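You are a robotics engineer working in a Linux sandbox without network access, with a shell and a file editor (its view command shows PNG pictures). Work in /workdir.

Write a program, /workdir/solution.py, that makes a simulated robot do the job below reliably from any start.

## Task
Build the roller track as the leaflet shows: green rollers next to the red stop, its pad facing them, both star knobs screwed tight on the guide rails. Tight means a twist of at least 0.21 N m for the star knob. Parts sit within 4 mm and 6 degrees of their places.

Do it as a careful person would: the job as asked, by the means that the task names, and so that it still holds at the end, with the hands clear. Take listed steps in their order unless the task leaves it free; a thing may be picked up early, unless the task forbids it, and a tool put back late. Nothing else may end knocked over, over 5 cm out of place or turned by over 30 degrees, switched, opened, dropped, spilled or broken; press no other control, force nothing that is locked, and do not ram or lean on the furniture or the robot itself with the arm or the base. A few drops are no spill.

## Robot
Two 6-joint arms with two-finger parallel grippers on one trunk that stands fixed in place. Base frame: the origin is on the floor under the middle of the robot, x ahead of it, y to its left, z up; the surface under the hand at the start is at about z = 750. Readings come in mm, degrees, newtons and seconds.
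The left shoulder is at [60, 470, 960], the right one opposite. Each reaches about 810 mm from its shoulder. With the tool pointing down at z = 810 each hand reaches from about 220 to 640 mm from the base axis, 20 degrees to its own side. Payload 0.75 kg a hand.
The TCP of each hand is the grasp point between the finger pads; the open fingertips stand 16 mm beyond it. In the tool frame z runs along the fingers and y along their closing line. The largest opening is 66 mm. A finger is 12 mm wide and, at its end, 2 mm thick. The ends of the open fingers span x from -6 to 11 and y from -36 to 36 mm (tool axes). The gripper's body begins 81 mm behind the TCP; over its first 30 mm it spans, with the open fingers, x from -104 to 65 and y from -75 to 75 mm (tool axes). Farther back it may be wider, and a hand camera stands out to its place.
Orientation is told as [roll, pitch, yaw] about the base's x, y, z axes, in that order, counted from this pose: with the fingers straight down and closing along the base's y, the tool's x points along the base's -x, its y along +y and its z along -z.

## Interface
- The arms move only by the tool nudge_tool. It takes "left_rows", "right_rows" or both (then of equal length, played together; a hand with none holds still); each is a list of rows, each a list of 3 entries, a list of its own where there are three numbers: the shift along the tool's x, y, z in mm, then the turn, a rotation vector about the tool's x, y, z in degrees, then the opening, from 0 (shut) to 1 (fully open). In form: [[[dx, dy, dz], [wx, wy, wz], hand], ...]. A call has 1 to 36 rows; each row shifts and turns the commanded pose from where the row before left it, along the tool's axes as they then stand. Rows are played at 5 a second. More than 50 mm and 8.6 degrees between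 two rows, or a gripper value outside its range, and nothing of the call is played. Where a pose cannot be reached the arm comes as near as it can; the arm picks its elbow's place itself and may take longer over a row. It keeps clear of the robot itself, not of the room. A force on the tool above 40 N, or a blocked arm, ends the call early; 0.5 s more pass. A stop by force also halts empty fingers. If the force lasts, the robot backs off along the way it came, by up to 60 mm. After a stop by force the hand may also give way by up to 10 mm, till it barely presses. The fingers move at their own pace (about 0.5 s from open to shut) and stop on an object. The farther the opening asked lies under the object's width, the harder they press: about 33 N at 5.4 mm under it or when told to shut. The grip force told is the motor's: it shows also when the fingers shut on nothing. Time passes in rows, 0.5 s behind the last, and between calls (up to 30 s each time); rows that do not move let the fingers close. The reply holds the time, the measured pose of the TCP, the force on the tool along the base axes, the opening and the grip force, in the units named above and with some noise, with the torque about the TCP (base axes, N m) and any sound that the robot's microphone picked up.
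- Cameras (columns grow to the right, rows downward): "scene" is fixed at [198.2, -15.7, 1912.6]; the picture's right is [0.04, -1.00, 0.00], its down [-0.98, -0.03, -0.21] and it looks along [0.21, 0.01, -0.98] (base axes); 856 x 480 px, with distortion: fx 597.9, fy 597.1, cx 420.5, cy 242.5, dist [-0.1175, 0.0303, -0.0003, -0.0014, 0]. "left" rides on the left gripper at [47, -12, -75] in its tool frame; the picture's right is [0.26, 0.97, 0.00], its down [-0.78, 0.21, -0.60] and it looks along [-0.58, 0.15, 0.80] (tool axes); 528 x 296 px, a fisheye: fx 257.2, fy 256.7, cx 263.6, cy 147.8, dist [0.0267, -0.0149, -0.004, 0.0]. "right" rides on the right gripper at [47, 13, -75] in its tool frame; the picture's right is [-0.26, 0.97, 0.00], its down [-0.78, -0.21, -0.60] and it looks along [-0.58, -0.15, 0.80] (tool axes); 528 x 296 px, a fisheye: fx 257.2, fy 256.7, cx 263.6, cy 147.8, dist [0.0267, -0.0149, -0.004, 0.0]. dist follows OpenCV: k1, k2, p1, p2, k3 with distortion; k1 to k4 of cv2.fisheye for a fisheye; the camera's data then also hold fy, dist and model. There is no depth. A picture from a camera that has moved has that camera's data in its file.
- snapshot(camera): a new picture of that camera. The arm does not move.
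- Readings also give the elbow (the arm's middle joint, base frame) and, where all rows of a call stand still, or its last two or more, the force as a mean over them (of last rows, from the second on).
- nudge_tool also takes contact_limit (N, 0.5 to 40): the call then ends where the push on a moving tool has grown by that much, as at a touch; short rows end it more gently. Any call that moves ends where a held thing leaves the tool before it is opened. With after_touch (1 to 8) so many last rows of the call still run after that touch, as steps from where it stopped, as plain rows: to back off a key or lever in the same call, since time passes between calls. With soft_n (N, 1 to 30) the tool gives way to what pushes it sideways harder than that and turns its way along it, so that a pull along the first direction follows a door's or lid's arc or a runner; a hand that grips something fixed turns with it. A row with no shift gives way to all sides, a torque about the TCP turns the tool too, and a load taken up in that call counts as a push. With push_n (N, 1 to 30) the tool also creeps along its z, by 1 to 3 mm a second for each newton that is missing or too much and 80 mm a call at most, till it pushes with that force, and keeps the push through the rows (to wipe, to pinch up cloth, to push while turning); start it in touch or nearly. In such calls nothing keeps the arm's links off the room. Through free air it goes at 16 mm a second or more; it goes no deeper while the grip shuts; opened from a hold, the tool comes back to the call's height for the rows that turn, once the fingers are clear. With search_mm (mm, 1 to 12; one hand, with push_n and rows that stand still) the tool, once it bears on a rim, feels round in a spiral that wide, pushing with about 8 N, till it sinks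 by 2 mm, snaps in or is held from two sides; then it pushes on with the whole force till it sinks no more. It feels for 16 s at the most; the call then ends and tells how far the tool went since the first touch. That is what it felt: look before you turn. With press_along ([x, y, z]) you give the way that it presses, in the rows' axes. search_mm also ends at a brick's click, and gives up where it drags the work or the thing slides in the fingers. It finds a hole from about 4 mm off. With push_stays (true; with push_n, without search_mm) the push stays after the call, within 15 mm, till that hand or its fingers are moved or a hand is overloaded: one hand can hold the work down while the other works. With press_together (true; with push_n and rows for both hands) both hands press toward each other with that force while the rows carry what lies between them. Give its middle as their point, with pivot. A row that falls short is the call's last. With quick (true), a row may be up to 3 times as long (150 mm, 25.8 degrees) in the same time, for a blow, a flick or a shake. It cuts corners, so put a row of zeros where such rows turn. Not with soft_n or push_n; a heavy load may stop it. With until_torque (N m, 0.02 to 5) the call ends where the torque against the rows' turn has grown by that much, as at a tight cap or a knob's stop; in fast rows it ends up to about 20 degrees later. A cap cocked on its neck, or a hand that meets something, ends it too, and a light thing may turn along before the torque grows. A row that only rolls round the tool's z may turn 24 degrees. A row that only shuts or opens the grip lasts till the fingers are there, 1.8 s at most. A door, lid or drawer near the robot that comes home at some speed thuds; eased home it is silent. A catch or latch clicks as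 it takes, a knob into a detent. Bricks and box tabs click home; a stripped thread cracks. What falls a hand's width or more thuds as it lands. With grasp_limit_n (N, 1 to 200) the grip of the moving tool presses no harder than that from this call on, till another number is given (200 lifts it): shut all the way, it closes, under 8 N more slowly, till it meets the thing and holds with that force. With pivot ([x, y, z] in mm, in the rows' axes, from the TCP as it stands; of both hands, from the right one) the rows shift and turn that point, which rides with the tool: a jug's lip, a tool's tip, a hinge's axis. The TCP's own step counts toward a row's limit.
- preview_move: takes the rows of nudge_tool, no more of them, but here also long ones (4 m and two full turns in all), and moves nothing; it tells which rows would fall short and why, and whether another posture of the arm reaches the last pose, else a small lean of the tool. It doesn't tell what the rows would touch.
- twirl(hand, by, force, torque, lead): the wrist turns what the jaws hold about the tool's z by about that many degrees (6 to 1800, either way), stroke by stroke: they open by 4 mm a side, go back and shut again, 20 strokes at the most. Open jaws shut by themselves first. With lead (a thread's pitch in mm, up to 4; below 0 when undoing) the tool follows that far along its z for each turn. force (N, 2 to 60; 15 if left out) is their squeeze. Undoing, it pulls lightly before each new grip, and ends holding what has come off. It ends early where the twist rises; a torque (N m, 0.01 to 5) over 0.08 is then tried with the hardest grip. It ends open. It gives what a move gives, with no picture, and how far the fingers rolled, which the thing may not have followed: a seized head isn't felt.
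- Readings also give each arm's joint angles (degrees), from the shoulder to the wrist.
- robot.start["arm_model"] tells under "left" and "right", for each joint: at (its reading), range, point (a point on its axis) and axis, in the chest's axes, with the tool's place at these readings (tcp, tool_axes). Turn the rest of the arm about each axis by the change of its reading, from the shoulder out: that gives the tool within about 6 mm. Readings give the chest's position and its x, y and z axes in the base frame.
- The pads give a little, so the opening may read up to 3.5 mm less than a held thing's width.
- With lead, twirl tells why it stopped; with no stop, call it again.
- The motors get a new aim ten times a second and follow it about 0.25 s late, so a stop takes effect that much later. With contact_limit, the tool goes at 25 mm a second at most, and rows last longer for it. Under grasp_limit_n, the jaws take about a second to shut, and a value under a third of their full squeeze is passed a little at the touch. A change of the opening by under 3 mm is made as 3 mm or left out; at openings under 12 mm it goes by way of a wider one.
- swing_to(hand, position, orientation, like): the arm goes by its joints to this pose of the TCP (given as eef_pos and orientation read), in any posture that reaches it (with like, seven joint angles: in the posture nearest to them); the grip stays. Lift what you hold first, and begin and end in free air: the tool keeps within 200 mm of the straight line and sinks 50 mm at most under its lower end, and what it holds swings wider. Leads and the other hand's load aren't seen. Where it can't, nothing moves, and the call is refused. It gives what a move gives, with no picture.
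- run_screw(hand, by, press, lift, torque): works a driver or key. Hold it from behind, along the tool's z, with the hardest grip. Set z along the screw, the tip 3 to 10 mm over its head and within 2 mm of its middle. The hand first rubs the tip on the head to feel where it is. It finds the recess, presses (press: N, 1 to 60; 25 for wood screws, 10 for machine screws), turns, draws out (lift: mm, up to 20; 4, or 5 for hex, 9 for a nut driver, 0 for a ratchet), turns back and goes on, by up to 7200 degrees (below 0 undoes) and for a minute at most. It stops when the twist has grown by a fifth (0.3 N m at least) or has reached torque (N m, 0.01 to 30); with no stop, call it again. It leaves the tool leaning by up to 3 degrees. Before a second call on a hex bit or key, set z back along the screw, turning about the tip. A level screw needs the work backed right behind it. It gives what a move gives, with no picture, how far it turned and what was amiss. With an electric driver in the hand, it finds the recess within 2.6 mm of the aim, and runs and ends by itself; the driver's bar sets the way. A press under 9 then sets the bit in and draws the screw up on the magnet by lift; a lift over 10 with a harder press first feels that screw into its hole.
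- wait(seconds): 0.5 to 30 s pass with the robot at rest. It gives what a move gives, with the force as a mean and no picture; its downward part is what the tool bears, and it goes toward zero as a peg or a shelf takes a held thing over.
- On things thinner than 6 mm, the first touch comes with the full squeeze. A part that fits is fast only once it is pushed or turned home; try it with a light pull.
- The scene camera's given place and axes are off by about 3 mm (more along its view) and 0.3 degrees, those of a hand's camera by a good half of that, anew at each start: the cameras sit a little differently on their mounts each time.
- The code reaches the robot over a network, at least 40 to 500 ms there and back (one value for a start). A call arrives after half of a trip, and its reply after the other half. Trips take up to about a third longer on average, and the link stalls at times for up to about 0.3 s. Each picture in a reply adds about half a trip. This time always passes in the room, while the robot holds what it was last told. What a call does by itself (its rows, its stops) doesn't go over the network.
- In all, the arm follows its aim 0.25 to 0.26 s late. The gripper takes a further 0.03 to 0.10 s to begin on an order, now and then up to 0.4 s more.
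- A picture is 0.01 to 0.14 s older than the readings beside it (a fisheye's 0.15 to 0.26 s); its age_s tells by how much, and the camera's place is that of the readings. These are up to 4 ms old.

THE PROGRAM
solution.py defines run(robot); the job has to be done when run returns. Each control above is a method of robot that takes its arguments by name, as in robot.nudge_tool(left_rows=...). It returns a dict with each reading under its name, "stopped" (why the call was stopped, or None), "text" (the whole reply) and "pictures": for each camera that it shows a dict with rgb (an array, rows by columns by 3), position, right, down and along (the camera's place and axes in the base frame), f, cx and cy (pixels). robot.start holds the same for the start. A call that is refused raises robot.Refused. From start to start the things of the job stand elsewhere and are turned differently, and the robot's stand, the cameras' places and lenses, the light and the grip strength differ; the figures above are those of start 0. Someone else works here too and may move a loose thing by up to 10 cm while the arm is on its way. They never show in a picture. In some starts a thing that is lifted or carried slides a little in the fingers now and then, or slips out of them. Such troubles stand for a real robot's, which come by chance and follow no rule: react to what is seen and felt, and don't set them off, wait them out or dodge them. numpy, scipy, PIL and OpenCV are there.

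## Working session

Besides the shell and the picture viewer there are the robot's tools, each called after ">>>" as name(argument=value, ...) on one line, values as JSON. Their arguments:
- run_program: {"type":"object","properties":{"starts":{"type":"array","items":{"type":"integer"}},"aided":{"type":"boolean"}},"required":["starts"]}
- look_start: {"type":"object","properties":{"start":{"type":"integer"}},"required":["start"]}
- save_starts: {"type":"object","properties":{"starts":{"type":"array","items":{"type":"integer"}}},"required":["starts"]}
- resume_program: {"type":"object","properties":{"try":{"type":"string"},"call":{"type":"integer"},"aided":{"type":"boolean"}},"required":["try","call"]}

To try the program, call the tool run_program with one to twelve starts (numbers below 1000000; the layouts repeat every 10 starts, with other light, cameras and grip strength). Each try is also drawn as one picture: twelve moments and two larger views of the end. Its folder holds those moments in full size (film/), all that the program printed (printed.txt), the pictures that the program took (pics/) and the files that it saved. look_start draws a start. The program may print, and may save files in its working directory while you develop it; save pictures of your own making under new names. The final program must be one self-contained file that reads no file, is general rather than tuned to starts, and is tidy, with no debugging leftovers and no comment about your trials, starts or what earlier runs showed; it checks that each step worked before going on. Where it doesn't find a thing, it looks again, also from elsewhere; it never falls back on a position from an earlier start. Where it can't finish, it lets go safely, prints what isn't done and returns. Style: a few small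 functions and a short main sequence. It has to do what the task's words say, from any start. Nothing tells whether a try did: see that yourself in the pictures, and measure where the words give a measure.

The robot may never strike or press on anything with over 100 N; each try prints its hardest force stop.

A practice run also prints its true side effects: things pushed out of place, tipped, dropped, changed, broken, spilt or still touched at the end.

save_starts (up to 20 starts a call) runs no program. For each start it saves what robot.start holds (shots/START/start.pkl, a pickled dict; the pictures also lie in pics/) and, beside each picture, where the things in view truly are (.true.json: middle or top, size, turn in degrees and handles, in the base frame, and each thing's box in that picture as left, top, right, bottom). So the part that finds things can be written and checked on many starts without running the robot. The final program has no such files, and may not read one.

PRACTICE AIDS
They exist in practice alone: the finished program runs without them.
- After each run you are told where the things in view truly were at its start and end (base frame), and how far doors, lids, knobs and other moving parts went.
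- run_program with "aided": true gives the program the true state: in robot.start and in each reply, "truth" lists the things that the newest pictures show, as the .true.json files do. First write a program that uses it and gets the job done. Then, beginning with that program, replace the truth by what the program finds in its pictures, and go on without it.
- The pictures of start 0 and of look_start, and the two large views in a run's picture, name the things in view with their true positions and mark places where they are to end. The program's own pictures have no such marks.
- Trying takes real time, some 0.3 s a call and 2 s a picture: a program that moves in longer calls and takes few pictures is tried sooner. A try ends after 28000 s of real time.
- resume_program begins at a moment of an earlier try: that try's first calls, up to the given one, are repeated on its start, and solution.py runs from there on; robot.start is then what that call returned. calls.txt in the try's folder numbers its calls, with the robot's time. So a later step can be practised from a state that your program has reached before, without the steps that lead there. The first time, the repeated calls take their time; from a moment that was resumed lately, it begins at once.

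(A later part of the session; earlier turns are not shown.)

```bash
cd /workdir; cat src/a_geometry.py src/b_shapes.py src/c_parts.py src/d_vision.py
```

```text
"""Builds the roller track: steel rollers, green rollers, end stop, guide rails, star knobs.

Lengths are in mm and angles in degrees; poses are 4 x 4 matrices.
"""
import contextlib
import copy
import functools
import itertools
from collections import Counter, namedtuple

import cv2
import numpy as np
from scipy.linalg import block_diag, eigh
from scipy.ndimage import distance_transform_edt
from scipy.sparse.csgraph import dijkstra
from scipy.spatial import ConvexHull
from scipy.spatial.distance import cdist
from scipy.spatial.transform import Rotation

# ---------------------------------------------------------------- geometry

X, Y, Z = np.eye(3)
DOWN = np.diag([-1.0, 1.0, -1.0])
norm = np.linalg.norm


def unit(v):
    return np.asarray(v, float) / (norm(v, axis=-1, keepdims=True) + 1e-12)


def rot(vector):
    return cv2.Rodrigues(np.radians(np.asarray(vector, float)))[0]


def rotvec(R):
    return np.degrees(Rotation.from_matrix(R).as_rotvec())


def pose(p=(0, 0, 0), R=np.eye(3)):
    T = np.eye(4)
    T[:3, :3], T[:3, 3] = R, p
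    return T


def turned(vector):
    return pose(R=rot(vector))


def inv(T):
    return pose(-T[:3, :3].T @ T[:3, 3], T[:3, :3].T)


def apply(T, points):
    return np.asarray(points, float) @ T[:3, :3].T + T[:3, 3]


def moved(T, shift, turn=(0, 0, 0)):
    """T shifted along the outer axes and turned about its own origin."""
    return pose(T[:3, 3] + shift, rot(turn) @ T[:3, :3])


def difference(A, B):
    """The shift and turn with which moved() takes B to A."""
    return np.r_[A[:3, 3] - B[:3, 3], rotvec(A[:3, :3] @ B[:3, :3].T)]


def between(A, B, share):
    d = difference(B, A) * share
    return moved(A, d[:3], d[3:])


def angle(a, b):
    return np.degrees(np.arccos(np.clip(unit(a) @ unit(b), -1, 1)))


def heading(v):
    return np.degrees(np.arctan2(v[1], v[0]))


def doubt(shift, turn, axes=np.eye(3)):
    """The covariance of a pose, from its spread along and about the given axes."""
    spread = np.kron(np.eye(2), axes) * (np.r_[shift * np.ones(3), turn * np.ones(3)] + 1e-3)
    return spread @ spread.T


# ---------------------------------------------------------------- shapes

def box(xs, ys, zs):
    return np.array(list(itertools.product(xs, ys, zs)), float)


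def lathe(profile, at=(0, 0), sides=20):
    """Corners of a round solid about z, from (radius, height) pairs."""
    a = np.arange(sides) * 2 * np.pi / sides
    return np.vstack([np.c_[at[0] + r * np.cos(a), at[1] + r * np.sin(a), np.full(sides, z)] for r, z in profile])


class Shape:
    """A thing made of convex solids, each given as (colour, corners); a plain one shows only its silhouette."""

    def __init__(self, solids, step=1.0, spacing=3.0, plain=False):
        self.spacing, self.plain, self.splits = spacing, plain, []
        self.corners = np.vstack([corners for _, corners in solids])
        self.solids, self.radius = solids, norm(self.corners, axis=1).max()
        self.planes, edges, colours = [], [], []
        for colour, corners in solids:
            hull = ConvexHull(corners)
            self.planes.append(np.unique(hull.equations.round(5), axis=0))
            for face, others in enumerate(hull.neighbors):
                for k, other in enumerate(others):
                    m, n = hull.equations[[face, other], :3]
                    if other > face and m @ n < 0.9999:
                        a, b = corners[np.delete(hull.simplices[face], k)]
                        count = max(1, round(norm(b - a) / step))
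                        edges += [(a + (b - a) * (i + 0.5) / count, (b - a) / count, m, n) for i in range(count)]
                        colours += [colour] * count
            self.splits.append(len(colours))
        self.splits.pop()
        self.points, self.steps, self.side_a, self.side_b = np.transpose(edges, (1, 0, 2))
        self.colours = np.array(colours)
        self.sharp = (np.sum(self.side_a * self.side_b, 1) < 0.85) & (not plain)
        self.range = np.where(self.colours == "mirror", 115, np.inf)
        self.rank = np.arange(len(colours)) * 0.618034 % 1
        self.exposed = self.distance(self.points + 0.8 * unit(self.side_a + self.side_b)) > 0.3
        for a, b in ((self.side_a, self.side_b), (self.side_b, self.side_a)):
            beyond = self.points + 0.7 * unit(b - a * np.sum(a * b, 1)[:, None]) - 0.3 * a
            self.exposed &= (self.distance(beyond) > -0.1) | (self.colours != "steel") | ~self.sharp

    def distance(self, points):
        """About how far points lie outside the shape."""
        return np.min([np.max(points @ p[:, :3].T + p[:, 3], axis=-1) for p in self.planes], axis=0)

    def hides(self, eye, points, grown=-0.3):
        """Which points the shape hides from the eye."""
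        hidden = np.zeros(len(points), bool)
        for p in self.planes:
            slope = (points - eye) @ p[:, :3].T + 1e-9
            t = (grown - p[:, :3] @ eye - p[:, 3]) / slope
            enter, leave = np.where(slope < 0, t, 0).max(1), np.where(slope > 0, t, 1).min(1)
            hidden |= np.maximum(enter, 0) < np.minimum(leave, 1)
        return hidden

    def edges(self, eye, spacing):
        """Edge samples seen from the eye, about spacing (radians) apart, and which of them are outline."""
        sight = self.points - eye
        a, b = np.sum(self.side_a * sight, 1) < 0, np.sum(self.side_b * sight, 1) < 0
        far = norm(sight, axis=1)
        length = norm(np.cross(self.steps, sight), axis=1) / far ** 2 * (far < self.range)
        seen = np.flatnonzero(((a != b) | (a & self.sharp)) & self.exposed & (self.rank < length / spacing))
        seen = seen[~self.hides(eye, eye + sight[seen] * (3 if self.plain else 1))]
        return seen, (a != b)[seen]


def finger_shape(side):
    wedge = np.vstack([box((-1.15, 8.7), (0, 2), [16]), box([-26], (6.8, 25), [-53.4]), [18, 6.8, -43.4], [18.7, 23, -33.4]])
    root = pose([0, 0, -51.1], rot(3.2 * X))
    bulge = apply(root, lathe([(9, 7.5), (9, 26.3)], (18.85, 0), 28)[:, [0, 2, 1]])
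    plate = apply(root, box((-10, 19.4), (7.5, 26.3), (-30, -5)))
    return Shape([("dark", c * [1, side, 1]) for c in (wedge, bulge, plate)], step=0.6, plain=True)


TABLE, BOARD_TOP = 750.0, 762.0
WALL_TOP, STUD_TOP = 49.6, 81.6
NOTCHES, STOP_SLOT = [-150, -98, -46, 6, 58, 110], 156
STUD_X, PIN_X, RAIL_Y = -30, 120, 80


def frame_shape():
    solids = []
    cuts = [(-180, 0, 0)] + [(x, 6.3, 3.3) for x in NOTCHES] + [(STOP_SLOT, 9.5, 6.5), (180, 0, 0)]
    for s in (1, -1):
        ledge = (62.2 * s, 70 * s)
        solids.append(("blue", box((-179.6, 179.6), (70 * s, 97.6 * s), (0, WALL_TOP))))
        metal = [np.vstack([box((a + mouth_a, b - mouth_b), ledge, [WALL_TOP]),
                            box((a + gap_a, b - gap_b), ledge, (0, WALL_TOP - 3))])
                 for (a, mouth_a, gap_a), (b, mouth_b, gap_b) in zip(cuts, cuts[1:])]
        metal += [box((-170, 130), ledge, (0, 40)), box((130, 175), ledge, (0, 31))]
        metal += [lathe([(2.6, 49), (2.6, STUD_TOP)], (STUD_X, RAIL_Y * s), 12)]
        metal += [lathe([(2.9, 49), (2.9, 62), (1.5, 66)], (x, RAIL_Y * s), 12) for x in (-PIN_X, PIN_X)]
        solids += [("steel", corners) for corners in metal]
    return Shape(solids + [("steel", box((-180, 180), (-62.2, 62.2), (0, 7.1)))], step=1.5)


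def roller_shape(colour):
    solids = [(colour, lathe([(15, -57.3), (15, 57.3)], sides=32)), ("steel", lathe([(2.3, -68), (2.3, 68)], sides=12))]
    solids += [("dark", lathe([(15, 57.3 * s), (14.4, 58.6 * s), (13.2, 59.7 * s), (12, 60 * s)], sides=32)) for s in (1, -1)]
    return Shape([(c, corners[:, [2, 0, 1]]) for c, corners in solids])


def knob_shape():
    solids = [lathe([(9, -13), (9, 2)]), lathe([(14, 0), (14, 11.2), (6, 12.7)])]
    solids += [lathe([(3.7, -0.6), (4.8, 0.6), (4.8, 10.3), (3.7, 11.5)], 12.4 * rot(60 * k * Z)[:2, 0], 12) for k in range(6)]
    return Shape([("dark", corners) for corners in solids], step=0.7, spacing=2, plain=True)


def fittings_shape():
    """The pegs and strips on the board."""
    solids = [box((20, 120), (y - 8, y + 8), (0, 13)) for y in (-370, -400)]
    solids += [box((x - 6, x + 6), (y + 15 * side, y + 21 * side), (0, 13))
               for x in (-124, -36, 36, 124) for y in (265, 330, 395) for side in (1, -1)]
    return Shape([("wood", corners) for corners in solids], step=50)


HAND_BODY = [((-26, 26), (-75, 75), (-112, -81)), ((-104, -26), (-25, 25), (-135, -81)),
             ((26, 65), (-24, 24), (-100, -72)), ((-34, 34), (-40, 40), (-240, -112))]
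SHAPES = {
    "board": Shape([("wood", box((-180, 180), (-450, 450), (-12, 0)))], step=2, spacing=5),
    "fittings": fittings_shape(), "frame": frame_shape(), "knob": knob_shape(),
    "steel": roller_shape("mirror"), "green": roller_shape("green"),
    "stop": Shape([("red", box((-67.7, 67.7), (-5.9, 5.9), (-29.6, 29.6))), ("dark", box((-49.2, 49.2), (5, 13.9), (1, 24.8)))]),
    "rail": Shape([("yellow", box((-140, 140), (-15, 15), (-10, 10)))]
                  + [("dark", lathe([(3.5, -10.05), (3.5, 10.05)], (x, 0))) for x in (-PIN_X, STUD_X, PIN_X)]),
    "stud hole": Shape([("dark", lathe([(3.5, -10.05), (3.5, 10.05)], (STUD_X, 0)))], step=0.5, spacing=1),
    "leaflet": Shape([("wood", np.vstack([box((190, 400), (-360, 360), [-12]), box((280, 400), (-360, 360), [260])]))], step=50),
    "trunk": Shape([("dark", box((0, 186), (-610, 610), (750, 835)))]
                   + [("dark", lathe([(75, 835), (75, 985)], (60, y), 8)) for y in (470, -470)], step=50),
    "finger+": finger_shape(1), "finger-": finger_shape(-1),
    "hand": Shape([("dark", box(*sides)) for sides in HAND_BODY], step=10),
    "link": Shape([("dark", lathe([(34, -30), (34, 320)], sides=8))], step=20),
}
ROLLERS = ("steel", "green")
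COUNTS = {"rail": 2, "stop": 1, "green": 2, "knob": 2, "steel": 4}
# The ways in which a part can lie: its turn, the height of its middle, and the turn about z after which it looks the same.
RESTS = {"steel": [(0 * X, 15, 180)], "green": [(0 * X, 15, 180)], "rail": [(0 * X, 10, 360), (90 * X, 15, 360)],
         "stop": [(0 * X, 30, 360), (90 * X, 6, 360), (-90 * X, 14, 360), (180 * X, 30, 360)],
         "knob": [(0 * X, 13, 60), (60 * X, 14, 360), (90 * X, 15.5, 360), (180 * X, 13, 60)]}


# ---------------------------------------------------------------- pictures

# Weights on log(rgb) that rise when a thing of that colour is entered.
TINTS = {"blue": (-1, 0, 1), "yellow": (0, 1.5, -1), "red": (1, -1, 0), "green": (-0.5, 1, -0.5),
         "dark": (-0.2, -0.2, -0.2), "wood": (1, 0, -1), "steel": (0, 0, 0), "mirror": (0, 0, 0)}
WOOD = (235, 218, 170)
LEAST_TINT = {"red": 0.25, "green": 0.15}
KNOB_TILT = np.diag([1, 1, 1, 0.25, 0.25, 1])  # a knob's silhouette shows its spin well and its tilt badly


class Thing:
    """A shape at a pose, with the doubt about that pose and how well the last pictures bore it out."""

    def __init__(self, kind, T, unsure=doubt(0, 0), riders=()):
        self.kind, self.shape, self.T, self.doubt, self.riders = kind, SHAPES[kind], T, unsure, riders
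        self.support = self.evidence = self.samples = 0

    def pieces(self):
        """The thing and those that ride on it, each brought to its seat."""
        for rider in self.riders:
            rider.T = self.T @ self.riders[rider]
        return [self, *self.riders]


class View:
    """A picture; its camera sits at mount on a carrier whose pose is T (an arm's joints read q)."""

    def __init__(self, picture, T, mount=np.eye(4), unsure=doubt(0, 0), q=None):
        self.lens, self.T, self.mount, self.doubt, self.q = picture, T, mount, unsure, q
        self.rgb = cv2.GaussianBlur(picture["rgb"].astype(np.float32), (0, 0), 0.7)
        self.free = np.zeros(self.rgb.shape[:2], np.uint8)
        self.free[2:-2, 2:-2] = 1
        if picture["model"] == "fisheye":
            rows, columns = np.indices(self.free.shape)
            self.free[np.hypot(columns - picture["cx"], rows - picture["cy"]) > 1.07 * picture["f"]] = 0

    @property
    def camera(self):
        return self.T @ self.mount

    @property
    def eye(self):
        return self.camera[:3, 3]

    def project(self, points):
        x, y, z = np.moveaxis(apply(inv(self.camera), points), -1, 0)
        k = self.lens["dist"]
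        if self.lens["model"] == "fisheye":
            r = np.hypot(x, y) + 1e-9
            t = np.minimum(np.arctan2(r, z), 1.5)
            s = t * np.polyval([k[3], k[2], k[1], k[0], 1], t * t) / r
            a, b = x * s, y * s
        else:
            z = np.maximum(z, 0.6 * np.hypot(x, y))
            x, y = x / z, y / z
            r2 = x * x + y * y
            s = np.polyval([k[4], k[1], k[0], 1], r2)
            a = x * s + 2 * k[2] * x * y + k[3] * (r2 + 2 * x * x)
            b = y * s + 2 * k[3] * x * y + k[2] * (r2 + 2 * y * y)
        return np.stack([a * self.lens["f"] + self.lens["cx"], b * self.lens["fy"] + self.lens["cy"]], -1)

    def rays(self, pixels):
        c = self.lens
        K = np.array([[c["f"], 0, c["cx"]], [0, c["fy"], c["cy"]], [0, 0, 1]])
        undo = cv2.fisheye.undistortPoints if c["model"] == "fisheye" else cv2.undistortPoints
        flat = undo(np.array(pixels, float).reshape(-1, 1, 2), K, np.array(c["dist"], float)).reshape(-1, 2)
        return unit(np.c_[flat, np.ones(len(flat))]) @ self.camera[:3, :3].T

    def on_level(self, pixels, z):
        rays = self.rays(pixels)
        return self.eye + rays * (z - self.eye[2]) / np.minimum(rays[:, 2:], -1e-3)

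    def silhouette(self, shape, T, grown=0):
        mask = np.zeros(self.free.shape, np.uint8)
        for points in np.split(apply(T, shape.points), shape.splits):
            points = points[unit(points - self.eye) @ self.camera[:3, 2] > 0.3]
            if len(points):
                cv2.fillConvexPoly(mask, cv2.convexHull((self.project(points) * 8).astype(np.int32)), 1, shift=3)
        return cv2.dilate(mask, np.ones((2 * grown + 1,) * 2, np.uint8)) > 0

    def cover(self, shape, T, grown=3):
        self.free[self.silhouette(shape, T, grown)] = 0

    def balance(self, wood):
        """Takes out the colour cast, going by these points of bare wood."""
        pixels = self.project(wood)
        pixels = pixels[sample(self.free, pixels) > 0]
        if len(pixels) > 20:
            gains = np.float32(WOOD) / np.median(sample(self.rgb, pixels) + 1, axis=0)
            self.rgb = self.rgb * gains / gains.mean()


def camera_pose(picture):
    u, _, v = np.linalg.svd(np.array([picture["right"], picture["down"], picture["along"]]).T)
    return pose(picture["position"], u @ v)


def sample(image, pixels):
    """Image values at pixels (any leading shape); 0 outside."""
    flat = pixels.reshape(-1, 2).astype(np.float32)
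    grid = np.pad(flat, ((0, 512 - len(flat) % 512), (0, 0))).reshape(-1, 512, 2)
    values = cv2.remap(image, grid, None, cv2.INTER_LINEAR)
    return values.reshape((-1,) + image.shape[2:])[:len(flat)].reshape(pixels.shape[:-1] + image.shape[2:])


def may_hide(eye, front, back):
    a, b = front.T[:3, 3] - eye, back.T[:3, 3] - eye
    return np.radians(angle(a, b)) < front.shape.radius / norm(a) + back.shape.radius / norm(b)


def edge_samples(view, shape, T):
    """The edge samples that face a view: their numbers, which are outline, their pixels, and the way out across each."""
    seen, outline = shape.edges(apply(inv(T), view.eye), shape.spacing / view.lens["f"])
    nudges = np.stack([0 * shape.steps[seen], shape.steps[seen], shape.side_a[seen] + shape.side_b[seen]])
    pixels, ahead, outside = view.project(apply(T, shape.points[seen] + 0.1 * nudges))
    across = unit(ahead - pixels)[:, ::-1] * [1, -1]
    return seen, outline, pixels, across * np.where(np.sum(across * (outside - pixels), 1) < 0, -1, 1)[:, None]


class Matches:
    """The picture's edges that lie within reach pixels across each visible edge sample of a thing."""

    def __init__(self, view, thing, others, reach, carrier=None):
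        seen, outline, pixels, across = edge_samples(view, thing.shape, thing.T)
        keep = sample(view.free, pixels) > 0
        for other in others:
            if other is not thing and keep.any() and may_hide(view.eye, other, thing):
                points = apply(inv(other.T) @ thing.T, thing.shape.points[seen[keep]])
                keep[keep] = ~other.shape.hides(apply(inv(other.T), view.eye), points, -1)
        self.view, self.thing, self.pixels, self.across = view, carrier or thing, pixels[keep], across[keep]
        self.points = apply(inv(self.thing.T) @ thing.T, thing.shape.points[seen[keep]])
        tint = np.array([TINTS[c] for c in thing.shape.colours[seen[keep]]]).reshape(-1, 3) * outline[keep, None]
        self.offsets, self.strengths = self.peaks(self.across[:, ::-1] * [1, -1], tint, int(reach) + 3)

    def peaks(self, along, tint, half):
        steps = np.arange(-half, half + 1.0)
        line = self.pixels[:, None] + steps[:, None] * self.across[:, None]
        rgb = sum(sample(self.view.rgb, line + k * along[:, None]) for k in (-1, 0, 1)) / 3
        slope = norm(rgb[:, 2:] - rgb[:, :-2], axis=2)
        before, here, after = slope[:, :-2], slope[:, 1:-1], slope[:, 2:]
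        shade = np.einsum("nsc,nc->ns", np.log(rgb + 12), tint)
        entering = np.clip(0.1 + (shade[:, :-4] - shade[:, 4:]) / 0.12, 0, 1)
        strength = here ** 2 / (here ** 2 + 14 ** 2) * np.where(tint.any(1)[:, None], entering, 0.7)
        strength *= (here >= before) & (here > after) & (sample(self.view.free, line[:, 2:-2]) > 0)
        offset = steps[2:-2] + np.clip(0.5 * (after - before) / np.maximum(2 * here - before - after, 1e-6), -1, 1)
        best = np.argsort(-strength, axis=1)[:, :4]
        return np.take_along_axis(offset, best, 1), np.take_along_axis(strength, best, 1) ** 2

    def pull(self, blur):
        """Each sample's place, its pixel gradient in space, its way to the picture's edge, and a weight."""
        points = apply(self.thing.T, self.points)
        pixels = self.view.project(points[:, None] + 0.01 * np.eye(4, 3, -1))
        here = np.einsum("nkc,nc->nk", pixels - self.pixels[:, None], self.across)
        gaps = self.offsets - here[:, :1]
        shares = self.strengths * np.exp(-0.5 * (gaps / blur) ** 2)
        total = shares.sum(1) + 1e-9
        return points, (here[:, 1:] - here[:, :1]) * 100, (shares * gaps).sum(1) / total, total / (total + 0.15)


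def fit(views, things, reach=8.0, blockers=()):
    """Moves views and things, each within its doubt, until the things' edges lie on the pictures' edges."""
    bodies = list(views) + list(things)
    priors = [b.T for b in bodies]
    for knob in (thing for thing in things if thing.kind == "knob"):
        knob.doubt = KNOB_TILT @ knob.doubt @ KNOB_TILT + doubt(0, (0, 0, 15), knob.T[:3, :3])
    while True:
        carriers = {piece: thing for thing in things for piece in thing.pieces()}
        others = [*carriers, *(thing for thing in blockers if thing not in carriers)]
        matches = [Matches(view, piece, others, reach, carriers[piece]) for view in views for piece in carriers]
        for blur in np.array([0.5, 0.42, 0.35, 0.3]) * max(reach, 2.6):
            covariance = fit_step(bodies, priors, [m for m in matches if len(m.points)], blur)
        if reach < 2.6:
            break
        reach *= 0.55
    for i, body in enumerate(bodies):
        body.doubt = covariance[6 * i:6 * i + 6, 6 * i:6 * i + 6]
    for thing in things:
        _, gradients, _, weights = (np.concatenate(x) for x in zip(*[m.pull(1.0) for m in matches if m.thing is thing]))
        thing.samples, thing.support = len(weights), support(unit(gradients), weights / 0.85)
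        thing.evidence = np.sum(weights - 0.3)


def support(ways, weights):
    """The share of edge samples that found an edge: of all, and of those that face the worst way."""
    overall = weights.sum() / (len(weights) + 3)
    worst = eigh(ways.T * weights @ ways + overall * np.eye(3), ways.T @ ways + np.eye(3), eigvals_only=True)[0]
    return np.sqrt(overall * max(worst, 0))


def fit_step(bodies, priors, matches, blur):
    H = block_diag(*[np.linalg.inv(b.doubt) for b in bodies])
    g = H @ np.concatenate([difference(prior, b.T) for b, prior in zip(bodies, priors)])
    for m in matches:
        points, gradient, gap, weight = m.pull(blur)
        J = np.zeros((len(points), len(g)))
        for body, sign in ((m.thing, 1), (m.view, -1)):
            i = 6 * bodies.index(body)
            J[:, i:i + 6] = sign * np.c_[gradient, np.radians(np.cross(points - body.T[:3, 3], gradient))]
        H += J.T * weight @ J / max(blur, 2.0) ** 2
        g += J.T @ (weight * gap) / max(blur, 2.0) ** 2
    covariance = np.linalg.inv(H)
    for body, step in zip(bodies, (covariance @ g).reshape(-1, 6)):
        body.T = moved(body.T, step[:3], step[3:])
    return covariance
```

```bash
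cd /workdir; cat src/e_kinematics.py src/f_arm.py src/g_room.py src/h_search.py
```

```text
# ---------------------------------------------------------------- kinematics

UPPER_ARM, UPPER_BEND, FOREARM, HAND_LENGTH = 305.94, 11.31, 300.0, 200.0
JOINT_LOW = np.array([-175, -104, 11.5, -175, -105, -175])
JOINT_HIGH = np.array([175, 70, 178, 175, 126, 175])
STRAIGHT_ELBOW = 38.0


def about(axis, angles):
    K, a = np.cross(np.eye(3), axis), np.radians(angles)[..., None, None]
    return np.eye(3) + np.sin(a) * K + (1 - np.cos(a)) * (K @ K)


def joint_frames(shoulder, q):
    """A point and the axis of each joint, and the tool's pose."""
    base = rot(q[0] * Z)
    fore = base @ rot((q[1] + q[2]) * Y)
    rolled = fore @ rot(q[3] * Z)
    tool = rolled @ rot(q[4] * Y) @ rot(q[5] * Z)
    elbow = shoulder + UPPER_ARM * (base @ rot((q[1] + UPPER_BEND) * Y))[:, 2]
    wrist = elbow + FOREARM * fore[:, 2]
    return (np.array([shoulder, shoulder, elbow, wrist, wrist, wrist]),
            np.array([Z, base[:, 1], base[:, 1], fore[:, 2], rolled[:, 1], tool[:, 2]]),
            pose(wrist + HAND_LENGTH * tool[:, 2], tool))


def forward(shoulder, q):
    return joint_frames(shoulder, q)[2]


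def inverse(shoulder, T):
    """Joint angles for tool poses (any leading shape); out of reach the elbow comes out straight."""
    wrist = T[..., :3, 3] - HAND_LENGTH * T[..., :3, 2] - shoulder
    d = norm(wrist, axis=-1)
    turn, dip = np.degrees(np.arctan2(wrist[..., 1], wrist[..., 0])), np.degrees(np.arccos(wrist[..., 2] / d))
    a, b = (np.degrees(np.arccos(np.clip((near ** 2 + d * d - far ** 2) / (2 * near * d), -1, 1)))
            for near, far in ((UPPER_ARM, FOREARM), (FOREARM, UPPER_ARM)))
    M = about(Y, -dip - b) @ about(Z, -turn) @ T[..., :3, :3]
    hand = np.degrees([np.arctan2(M[..., 1, 2], M[..., 0, 2]), np.arccos(np.clip(M[..., 2, 2], -1, 1)),
                       np.arctan2(M[..., 2, 1], -M[..., 2, 0])])
    return np.stack([turn, dip - a - UPPER_BEND, a + b + UPPER_BEND, *hand], -1)


# ---------------------------------------------------------------- arms

WIDE_OPEN = 66.0
SAFE_HEIGHT, SHOULDER_ROOM = 875.0, 88.0
FOLDED, FOLDED_WITH_LOAD = np.array([(0, -45, 125, 0, 100, 0), (0, -15, 105, 0, 90, 0)], float)
# How far an arm may be off: joint zeros, then shift and turn of its base, of its tool, and of the tool at one spot.
ARM_DOUBT = block_diag(np.diag([1.2, 1.2, 1.2, 2.5, 2.5, 2.5]) ** 2, doubt(7, 0.4), doubt(1, 0.3), doubt(0.6, 0.15))
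SOFTNESS = np.array([0.3, 0.35, 0.28, 1.5, 0.55, 2.0])  # degrees per N m


class Snag(Exception):
    """A step did not go as it should."""


def lag(q, way):
    """How far the command must lead joints that last moved that way (-1 to 1), for their friction and sag."""
    stretch = UPPER_ARM * np.sin(np.radians(q[1] + UPPER_BEND)) + FOREARM * np.sin(np.radians(q[1] + q[2])) - 250
    return way * np.array([0.1, 0.52 + 0.001 * stretch, 0.38, 0.17, 0.16, 0.15]) - [0, 0.0025 * stretch, 0, 0, 0, 0]


def duration(A, B, shift, turn):
    """How many rows of that shift and turn lie between two poses."""
    way = difference(B, A)
    return max(norm(way[:3]) / shift, norm(way[3:]) / turn, 1e-6)


def error_poses(errors):
    base, tool, spot = (pose(e[:3], rot(e[3:])) for e in errors[6:].reshape(3, 6))
    return base, tool @ spot


class Arm:
    """One arm. Its poses are true ones: what its camera sees teaches it how far its readings are off."""

    def __init__(self, robot, hand):
        self.robot, self.hand, self.other = robot, hand, None
        self.side = 1 if hand == "left" else -1
        self.shoulder = np.array([60, 470 * self.side, 960.0])
        self.errors, self.doubt = np.zeros(len(ARM_DOUBT)), ARM_DOUBT.copy()
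        self.grip = WIDE_OPEN
        self.part = self.grasp = self.load = None  # what the hand holds, how, and its pose on the tool
        self.note(robot.start)
        self.aim = self.q
        self.mount = self.camera_mount(robot.start["pictures"][hand])

    def note(self, reply):
        R = Rotation.from_euler("xyz", reply[self.hand + "_orientation"], degrees=True).as_matrix() @ DOWN
        self.q = inverse(self.shoulder, pose(reply[self.hand + "_eef_pos"], R))
        self.opening = reply[self.hand + "_opening"]
        self.twist = -R[:, 2] @ reply[self.hand + "_ft_torque"]

    def fingers(self, T=np.eye(4)):
        return [Thing(kind, T @ pose(s * self.opening / 2 * Y)) for kind, s in (("finger+", 1), ("finger-", -1))]

    def camera_mount(self, picture):
        """The camera's pose on the tool, from where it sees the fingers."""
        told = inv(forward(self.shoulder, self.q)) @ camera_pose(picture)
        view = View(picture, told, unsure=doubt(2, 0.05))
        fit([view], self.fingers(), 24)
        return view.T

    def tool_at(self, q, errors):
        base, tool = error_poses(errors)
        return base @ forward(self.shoulder, q + errors[:6]) @ tool

    @property
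    def T(self):
        return self.tool_at(self.q, self.errors)

    def joints(self, T):
        base, tool = error_poses(self.errors)
        return inverse(self.shoulder, inv(base) @ T @ inv(tool)) - self.errors[:6]

    def slopes(self, q):
        """How the tool's pose changes with each of the arm's errors."""
        T = self.tool_at(q, self.errors)
        return np.transpose([difference(self.tool_at(q, self.errors + d), T) * 100 for d in np.eye(len(self.errors)) / 100])

    def forget_spot(self):
        self.errors[-6:] = self.doubt[-6:] = self.doubt[:, -6:] = 0
        self.doubt[-6:, -6:] = ARM_DOUBT[-6:, -6:]

    def learn(self, view, things, reach=10.0, blockers=()):
        """Fits a view from this hand and the things in it, and takes over the tool pose that comes out."""
        J = self.slopes(view.q)
        view.T, view.doubt = self.tool_at(view.q, self.errors), J @ self.doubt @ J.T
        expected = view.doubt
        fit([view], things, np.clip(2 * np.sqrt(np.diag(expected) @ [1, 1, 1, 20, 20, 20]), reach, 40), blockers)
        gain = self.doubt @ J.T @ np.linalg.inv(expected)
        self.doubt = self.doubt - gain @ (expected - view.doubt) @ gain.T
        self.doubt[-6:, -6:] += ARM_DOUBT[-6:, -6:] / 4
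        for _ in range(2):
            self.errors = self.errors + gain @ difference(view.T, self.tool_at(view.q, self.errors))

    def outline(self, q):
        """The things that this arm is made of, for telling what it hides."""
        points, T = joint_frames(self.shoulder, q + self.errors[:6])[0], self.tool_at(q, self.errors)
        links = [pose(a, rot(heading(b - a) * Z) @ rot(angle(b - a, Z) * Y)) for a, b in (points[1:3], points[2:4])]
        return self.fingers(T) + [Thing("hand", T)] + [Thing("link", link) for link in links]

    def rows(self, joints, force=(0, 0, 0)):
        """Rows that lead through these joint readings, ending with a force on whatever stops the tool there."""
        way = np.clip((self.aim - self.q - lag(self.q, 0)) / (lag(self.q, 1) - lag(self.q, 0)), -1, 1)
        aims = []
        for before, q in zip([self.q, *joints], joints):
            way = np.clip(way + (q - before) / 0.05, -1, 1)
            self.lead = lag(q, way)
            aims.append(q + self.lead)
        points, axes, T = joint_frames(self.shoulder, joints[-1])
        give = SOFTNESS * np.sum(axes * np.cross(T[:3, 3] - points, force), 1) / 1000
        return self.aim_at(aims + [aims[-1] + give * share for share in (0.5, 1) if give.any()])

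    def aim_at(self, aims):
        """Rows that take the command through these joint angles."""
        poses, self.aim = [forward(self.shoulder, self.aim)], aims[-1]
        for T in (forward(self.shoulder, q) for q in aims):
            count = int(duration(poses[-1], T, 49, 8.4)) + 1
            poses += [between(poses[-1], T, (k + 1) / count) for k in range(count)]
        steps = [inv(A) @ B for A, B in zip(poses, poses[1:])]
        return [[S[:3, 3].tolist(), rotvec(S[:3, :3]).tolist(), self.grip / WIDE_OPEN] for S in steps] + self.still()

    def still(self, count=1):
        return [[[0, 0, 0], [0, 0, 0], self.grip / WIDE_OPEN]] * count

    def call(self, control, **arguments):
        reply = getattr(self.robot, control)(**arguments)
        self.note(reply)
        self.other.note(reply)
        return reply

    def play(self, rows, other_rows=(), **options):
        count = max(len(rows), len(other_rows))
        both = {arm.hand + "_rows": r + arm.still(count - len(r)) for arm, r in ((self, rows), (self.other, other_rows)) if r}
        for first in range(0, count, 36):
            reply = self.call("nudge_tool", **{hand: r[first:first + 36] for hand, r in both.items()}, **options)
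            trouble = reply["stopped"] or next((key for key in reply if "out of reach" in key), None)
            if trouble:
                for arm in [self, self.other][:len(both)]:
                    arm.aim = arm.q
                raise Snag(trouble)
        return reply

    def follow(self, joints, pace, force=None):
        """Goes through the joint readings at pace mm a row; with a force it expects to end in touch."""
        joints = np.array([self.q, *joints])
        poses = [forward(self.shoulder, q) for q in joints]
        time = np.cumsum([0] + [duration(A, B, pace, 7) for A, B in zip(poses, poses[1:])])
        ticks = np.linspace(0, time[-1], int(time[-1]) + 2)[1:]
        joints = np.transpose([np.interp(ticks, time, column) for column in joints.T])
        self.play(self.rows(joints, np.zeros(3) if force is None else force))
        if force is None:
            self.aim = self.q + self.lead

    def line(self, T, pace=10, force=None):
        here = self.T
        self.follow([self.joints(between(here, T, share)) for share in np.linspace(0.2, 1, 5)], pace, force)

    def settle(self, T, within=0.8, tries=4):
        """Goes straight to a pose and corrects what the soft joints leave over."""
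        for _ in range(tries):
            self.line(T)
            if norm(difference(T, self.T) * [1, 1, 0.5, 0.3, 0.3, 1]) < within:
                break

    def lifted(self, T):
        """A pose raised until hand and load clear all on the table, then kept off the shoulder and within reach."""
        points = [BODY_POINTS, finger_points(WIDE_OPEN)]
        points = np.vstack(points + ([apply(self.load.T, self.load.shape.points[::5])] if self.load else []))
        T = moved(T, max(0, SAFE_HEIGHT - apply(T, points)[:, 2].min()) * Z)
        outward = 2 * unit((apply(T, -HAND_LENGTH * Z) - self.shoulder) * [1, 1, 0])
        while norm(np.maximum(apply(T, points) - self.shoulder, (-np.inf, -np.inf, 0)), axis=1).min() < SHOULDER_ROOM:
            T = moved(T, outward)
        for _ in range(150):
            if self.joints(T)[2] >= STRAIGHT_ELBOW:
                break
            T = moved(T, -outward)
        return T

    def travel(self, T):
        """Goes up, across and down to a pose; the wrist crosses in a straight line."""
        ends = [self.lifted(self.T), self.lifted(T)]
        qa, qb = (self.joints(E) for E in ends)
        wa, wb = (apply(forward(self.shoulder, q), -HAND_LENGTH * Z) for q in (qa, qb))
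        poses = [between(self.T, ends[0], share) for share in (0.25, 0.5, 0.75)]
        for share in np.linspace(0, 1, 25):
            q = qa + share * (qb - qa)
            upper = inverse(self.shoulder, pose(wa + share * (wb - wa) + HAND_LENGTH * Z))[:3]
            q[4] = np.clip(q[4] + q[1:3].sum() - upper[1:].sum(), min(qa[4], qb[4]), JOINT_HIGH[4] - 3)
            poses.append(self.lifted(self.tool_at(np.r_[upper, q[3:]], self.errors)))
        poses += [between(ends[1], T, share) for share in (0.25, 0.5, 0.75, 1)]
        self.follow(self.joints(np.array(poses)), 36)
        self.forget_spot()

    def relax(self):
        """Stops pressing on what the hand touches."""
        self.play(self.aim_at([self.q + lag(self.q, 0)]))

    def roll(self, by, pace=20, **options):
        """Turns the hand about its own axis, at pace degrees a row."""
        count = int(abs(by) / pace) + 1
        self.aim = self.aim + (0, 0, 0, 0, 0, by)
        self.play([[[0, 0, 0], [0, 0, float(by) / count], self.grip / WIDE_OPEN]] * count + self.still(3), **options)

        self.grip = float(min(opening, WIDE_OPEN))
        with contextlib.suppress(Snag):
            self.play(self.still())


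# ---------------------------------------------------------------- free room

CELL, MAP_CORNER, MAP_SIZE = 2.0, np.array([60.0, -800.0]), (420, 800)
MAP_POINTS = np.stack(np.indices(MAP_SIZE), -1) * CELL + MAP_CORNER
FINGER_POINTS = np.vstack([box(xs, ys, [z]) for xs, ys, z in (
    ((-6, 2, 10), (0, 3), 16), ((-6, 2, 11), (0, 7), 6), ((-10, 2, 13), (2, 12), -8),
    ((-16, 0, 16), (4, 20), -25), ((-27, 0, 28), (7, 27), -50))])
BODY_POINTS = np.vstack([box(*(np.linspace(a, b, (b - a) // step + 2) for (a, b), step in zip(sides, (28, 28, 70))))
                         for sides in HAND_BODY])


def finger_points(opening):
    return np.concatenate([(FINGER_POINTS + opening / 2 * Y) * [1, side, 1] for side in (1, -1)], axis=-2)


def cells(points):
    return tuple(np.clip(np.round((points[..., k] - MAP_CORNER[k]) / CELL), 0, MAP_SIZE[k] - 1).astype(int) for k in (0, 1))


def height_map(things):
    """The top of these things over each cell of the table."""
    heights = np.full(MAP_SIZE, TABLE, np.float32)
    for thing in things:
        for (_, corners), planes in zip(thing.shape.solids, thing.shape.planes):
            patch = tuple(slice(k.min(), k.max() + 1) for k in cells(apply(thing.T, corners)))
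            planes = planes @ inv(thing.T)
            upward = planes[:, 2] > 0
            z = -(MAP_POINTS[patch] @ planes[:, :2].T + planes[:, 3]) / (planes[:, 2] + np.where(upward, 1e-6, -1e-6))
            top = z[..., upward].min(-1)
            heights[patch] = np.maximum(heights[patch], top * (top > z[..., ~upward].max(-1)))
    return heights


def grown(image, by):
    return cv2.dilate(image, cv2.getStructuringElement(cv2.MORPH_ELLIPSE, (2 * round(by / CELL) + 1,) * 2))


def strain(q):
    """How awkward postures are; infinite beyond what the arm does well."""
    room = np.minimum(q - [-100, -90, STRAIGHT_ELBOW + 5, -110, 14, -168], [100, 64, 168, 110, 121, 168] - q)
    return np.where(room.min(-1) > 0, np.exp(-abs(room) / 10) @ [1, 1, 3, 1, 1, 1], np.inf)


class Room:
    """Where a hand fits in among some things."""

    def __init__(self, things):
        self.heights = height_map(things)
        self.near, self.about, self.far = (grown(self.heights, by) for by in (2, 6, 16))

    def effort(self, arm, tools, openings=WIDE_OPEN):
        """How hard each tool pose is to take; infinite if it is out of reach or the hand would touch something."""
        efforts = strain(arm.joints(tools))
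        able = np.isfinite(efforts)
        tools, fingers = tools[able], finger_points(np.broadcast_to(openings, able.shape)[able, None, None])

        def above(points, heights):
            points = points @ tools[:, :3, :3].transpose(0, 2, 1) + tools[:, None, :3, 3]
            return np.min(points[..., 2] - heights[cells(points)], axis=1)

        tips, around, body = above(fingers, self.near), above(fingers, self.about), above(BODY_POINTS, self.far)
        cramp = np.exp(-abs(tips) / 1.5) * 2 + 0.7 * (around < 0) + 2 * np.exp(-abs(body) / 8)
        efforts[able] += np.where((tips > 0.8) & (body > 4), cramp, np.inf)
        return efforts


# ---------------------------------------------------------------- finding things

def spins(step, end=360):
    return [turned(a * Z) for a in range(0, end, step)]


def top_view(views, levels):
    """The table's colours (as logarithms) seen from above, put together from views at these height maps."""
    points = np.array([np.dstack([MAP_POINTS, level])[::2, ::2] for level in levels])
    total, weights = 0, 0
    for view in views:
        pixels, rays = view.project(points), points - view.eye
        weight = sample(view.free, pixels) * (unit(rays)[..., 2] * np.minimum(view.lens["f"] / norm(rays, axis=-1), 0.6)) ** 2
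        total += np.sum(weight[..., None] * np.log(sample(view.rgb, pixels) + 12), axis=0)
        weights += weight.sum(0)
    nearest = tuple(distance_transform_edt(weights < 1e-4, return_distances=False, return_indices=True))
    return np.float32(total[nearest] / weights[nearest][..., None])


def shade(image, colour):
    """How much each place of a top view has that colour; bright steel is grey, or else unlike what is round it."""
    if colour == "mirror":
        grey = np.exp(-np.sum(((image[..., :1] - image - np.float32([0, 0, 0.04])) / 0.2) ** 2, axis=2))
        around = cv2.medianBlur(np.uint8(image * 42), 31) / np.float32(42)
        return np.dstack([grey * np.clip((image.mean(2) - 4.0) / 0.7, 0, 1), norm(image - around, axis=2)])
    return np.maximum(image @ np.float32(TINTS[colour]), LEAST_TINT.get(colour, -9))


def standing_out(plan, half):
    """How much a rectangle with these half sides stands out on all sides, at each place of a plan."""
    scores = 0
    for axis, side in itertools.product((0, 1), (1, -1)):
        strips = cv2.blur(plan, (3, 2 * half[0] + 1) if axis else (2 * half[1] + 1, 3))
        inside = np.minimum(np.roll(strips, side * (half[axis] - 2), axis), strips + 0.1)
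        contrast = np.atleast_3d(inside - np.roll(strips, side * (half[axis] + 3), axis)).max(2, initial=0)
        scores += np.log(0.1 + contrast / (contrast + 0.3))
    return scores


def sightings(views, kind, T, ground, allowed):
    """Scores and poses of allowed places where the views may show a thing that lies on the ground as in T."""
    colour, corners = SHAPES[kind].solids[0]
    *footprint, top = abs(apply(T, SHAPES[kind].corners if kind in ("frame", "knob") else corners)).max(0)
    image = shade(top_view(views, [ground + min(height, top) for height in np.arange(12, max(top, 13), 18)]), colour)
    grid = np.dstack([*np.mgrid[-720:720:3, -720:720:3], np.zeros((480, 480))])
    hits = []
    for spin in spins(int(np.clip(500 / footprint[0], 3, 30)), 180):
        points = apply(spin, grid) + 480 * X
        plan = sample(image, np.clip((points[..., :2] - MAP_CORNER) / CELL / 2, 0, np.subtract(image.shape[:2], 1))[..., ::-1])
        scores = standing_out(plan, np.round(np.divide(footprint, 3)).astype(int))
        peaks = (scores == cv2.dilate(scores, np.ones((15, 15)))) & (scores > -6.5) & allowed[cells(points)]
        hits += [(score, pose(spot + ground[cells(spot)] * Z) @ spin @ T) for score, spot in zip(scores[peaks], points[peaks])]
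    return hits


def distinct(hits, count):
    """The poses of the best hits, leaving out those that lie close to a better one."""
    kept = []
    for _, T in sorted(hits, key=lambda hit: -hit[0]):
        if len(kept) < count and all(norm((T - other)[:2, 3]) > 25 for other in kept):
            kept.append(T)
    return kept


def best_fit(views, kind, poses, unsure, reach, blockers=(), riders=()):
    """The one of these poses that the views bear out best once it is fitted."""
    trials = [Thing(kind, T, unsure, riders) for T in poses]
    for trial in trials:
        fit([copy.copy(view) for view in views], [trial], reach, blockers)
    return max(trials, key=lambda trial: trial.evidence)
```

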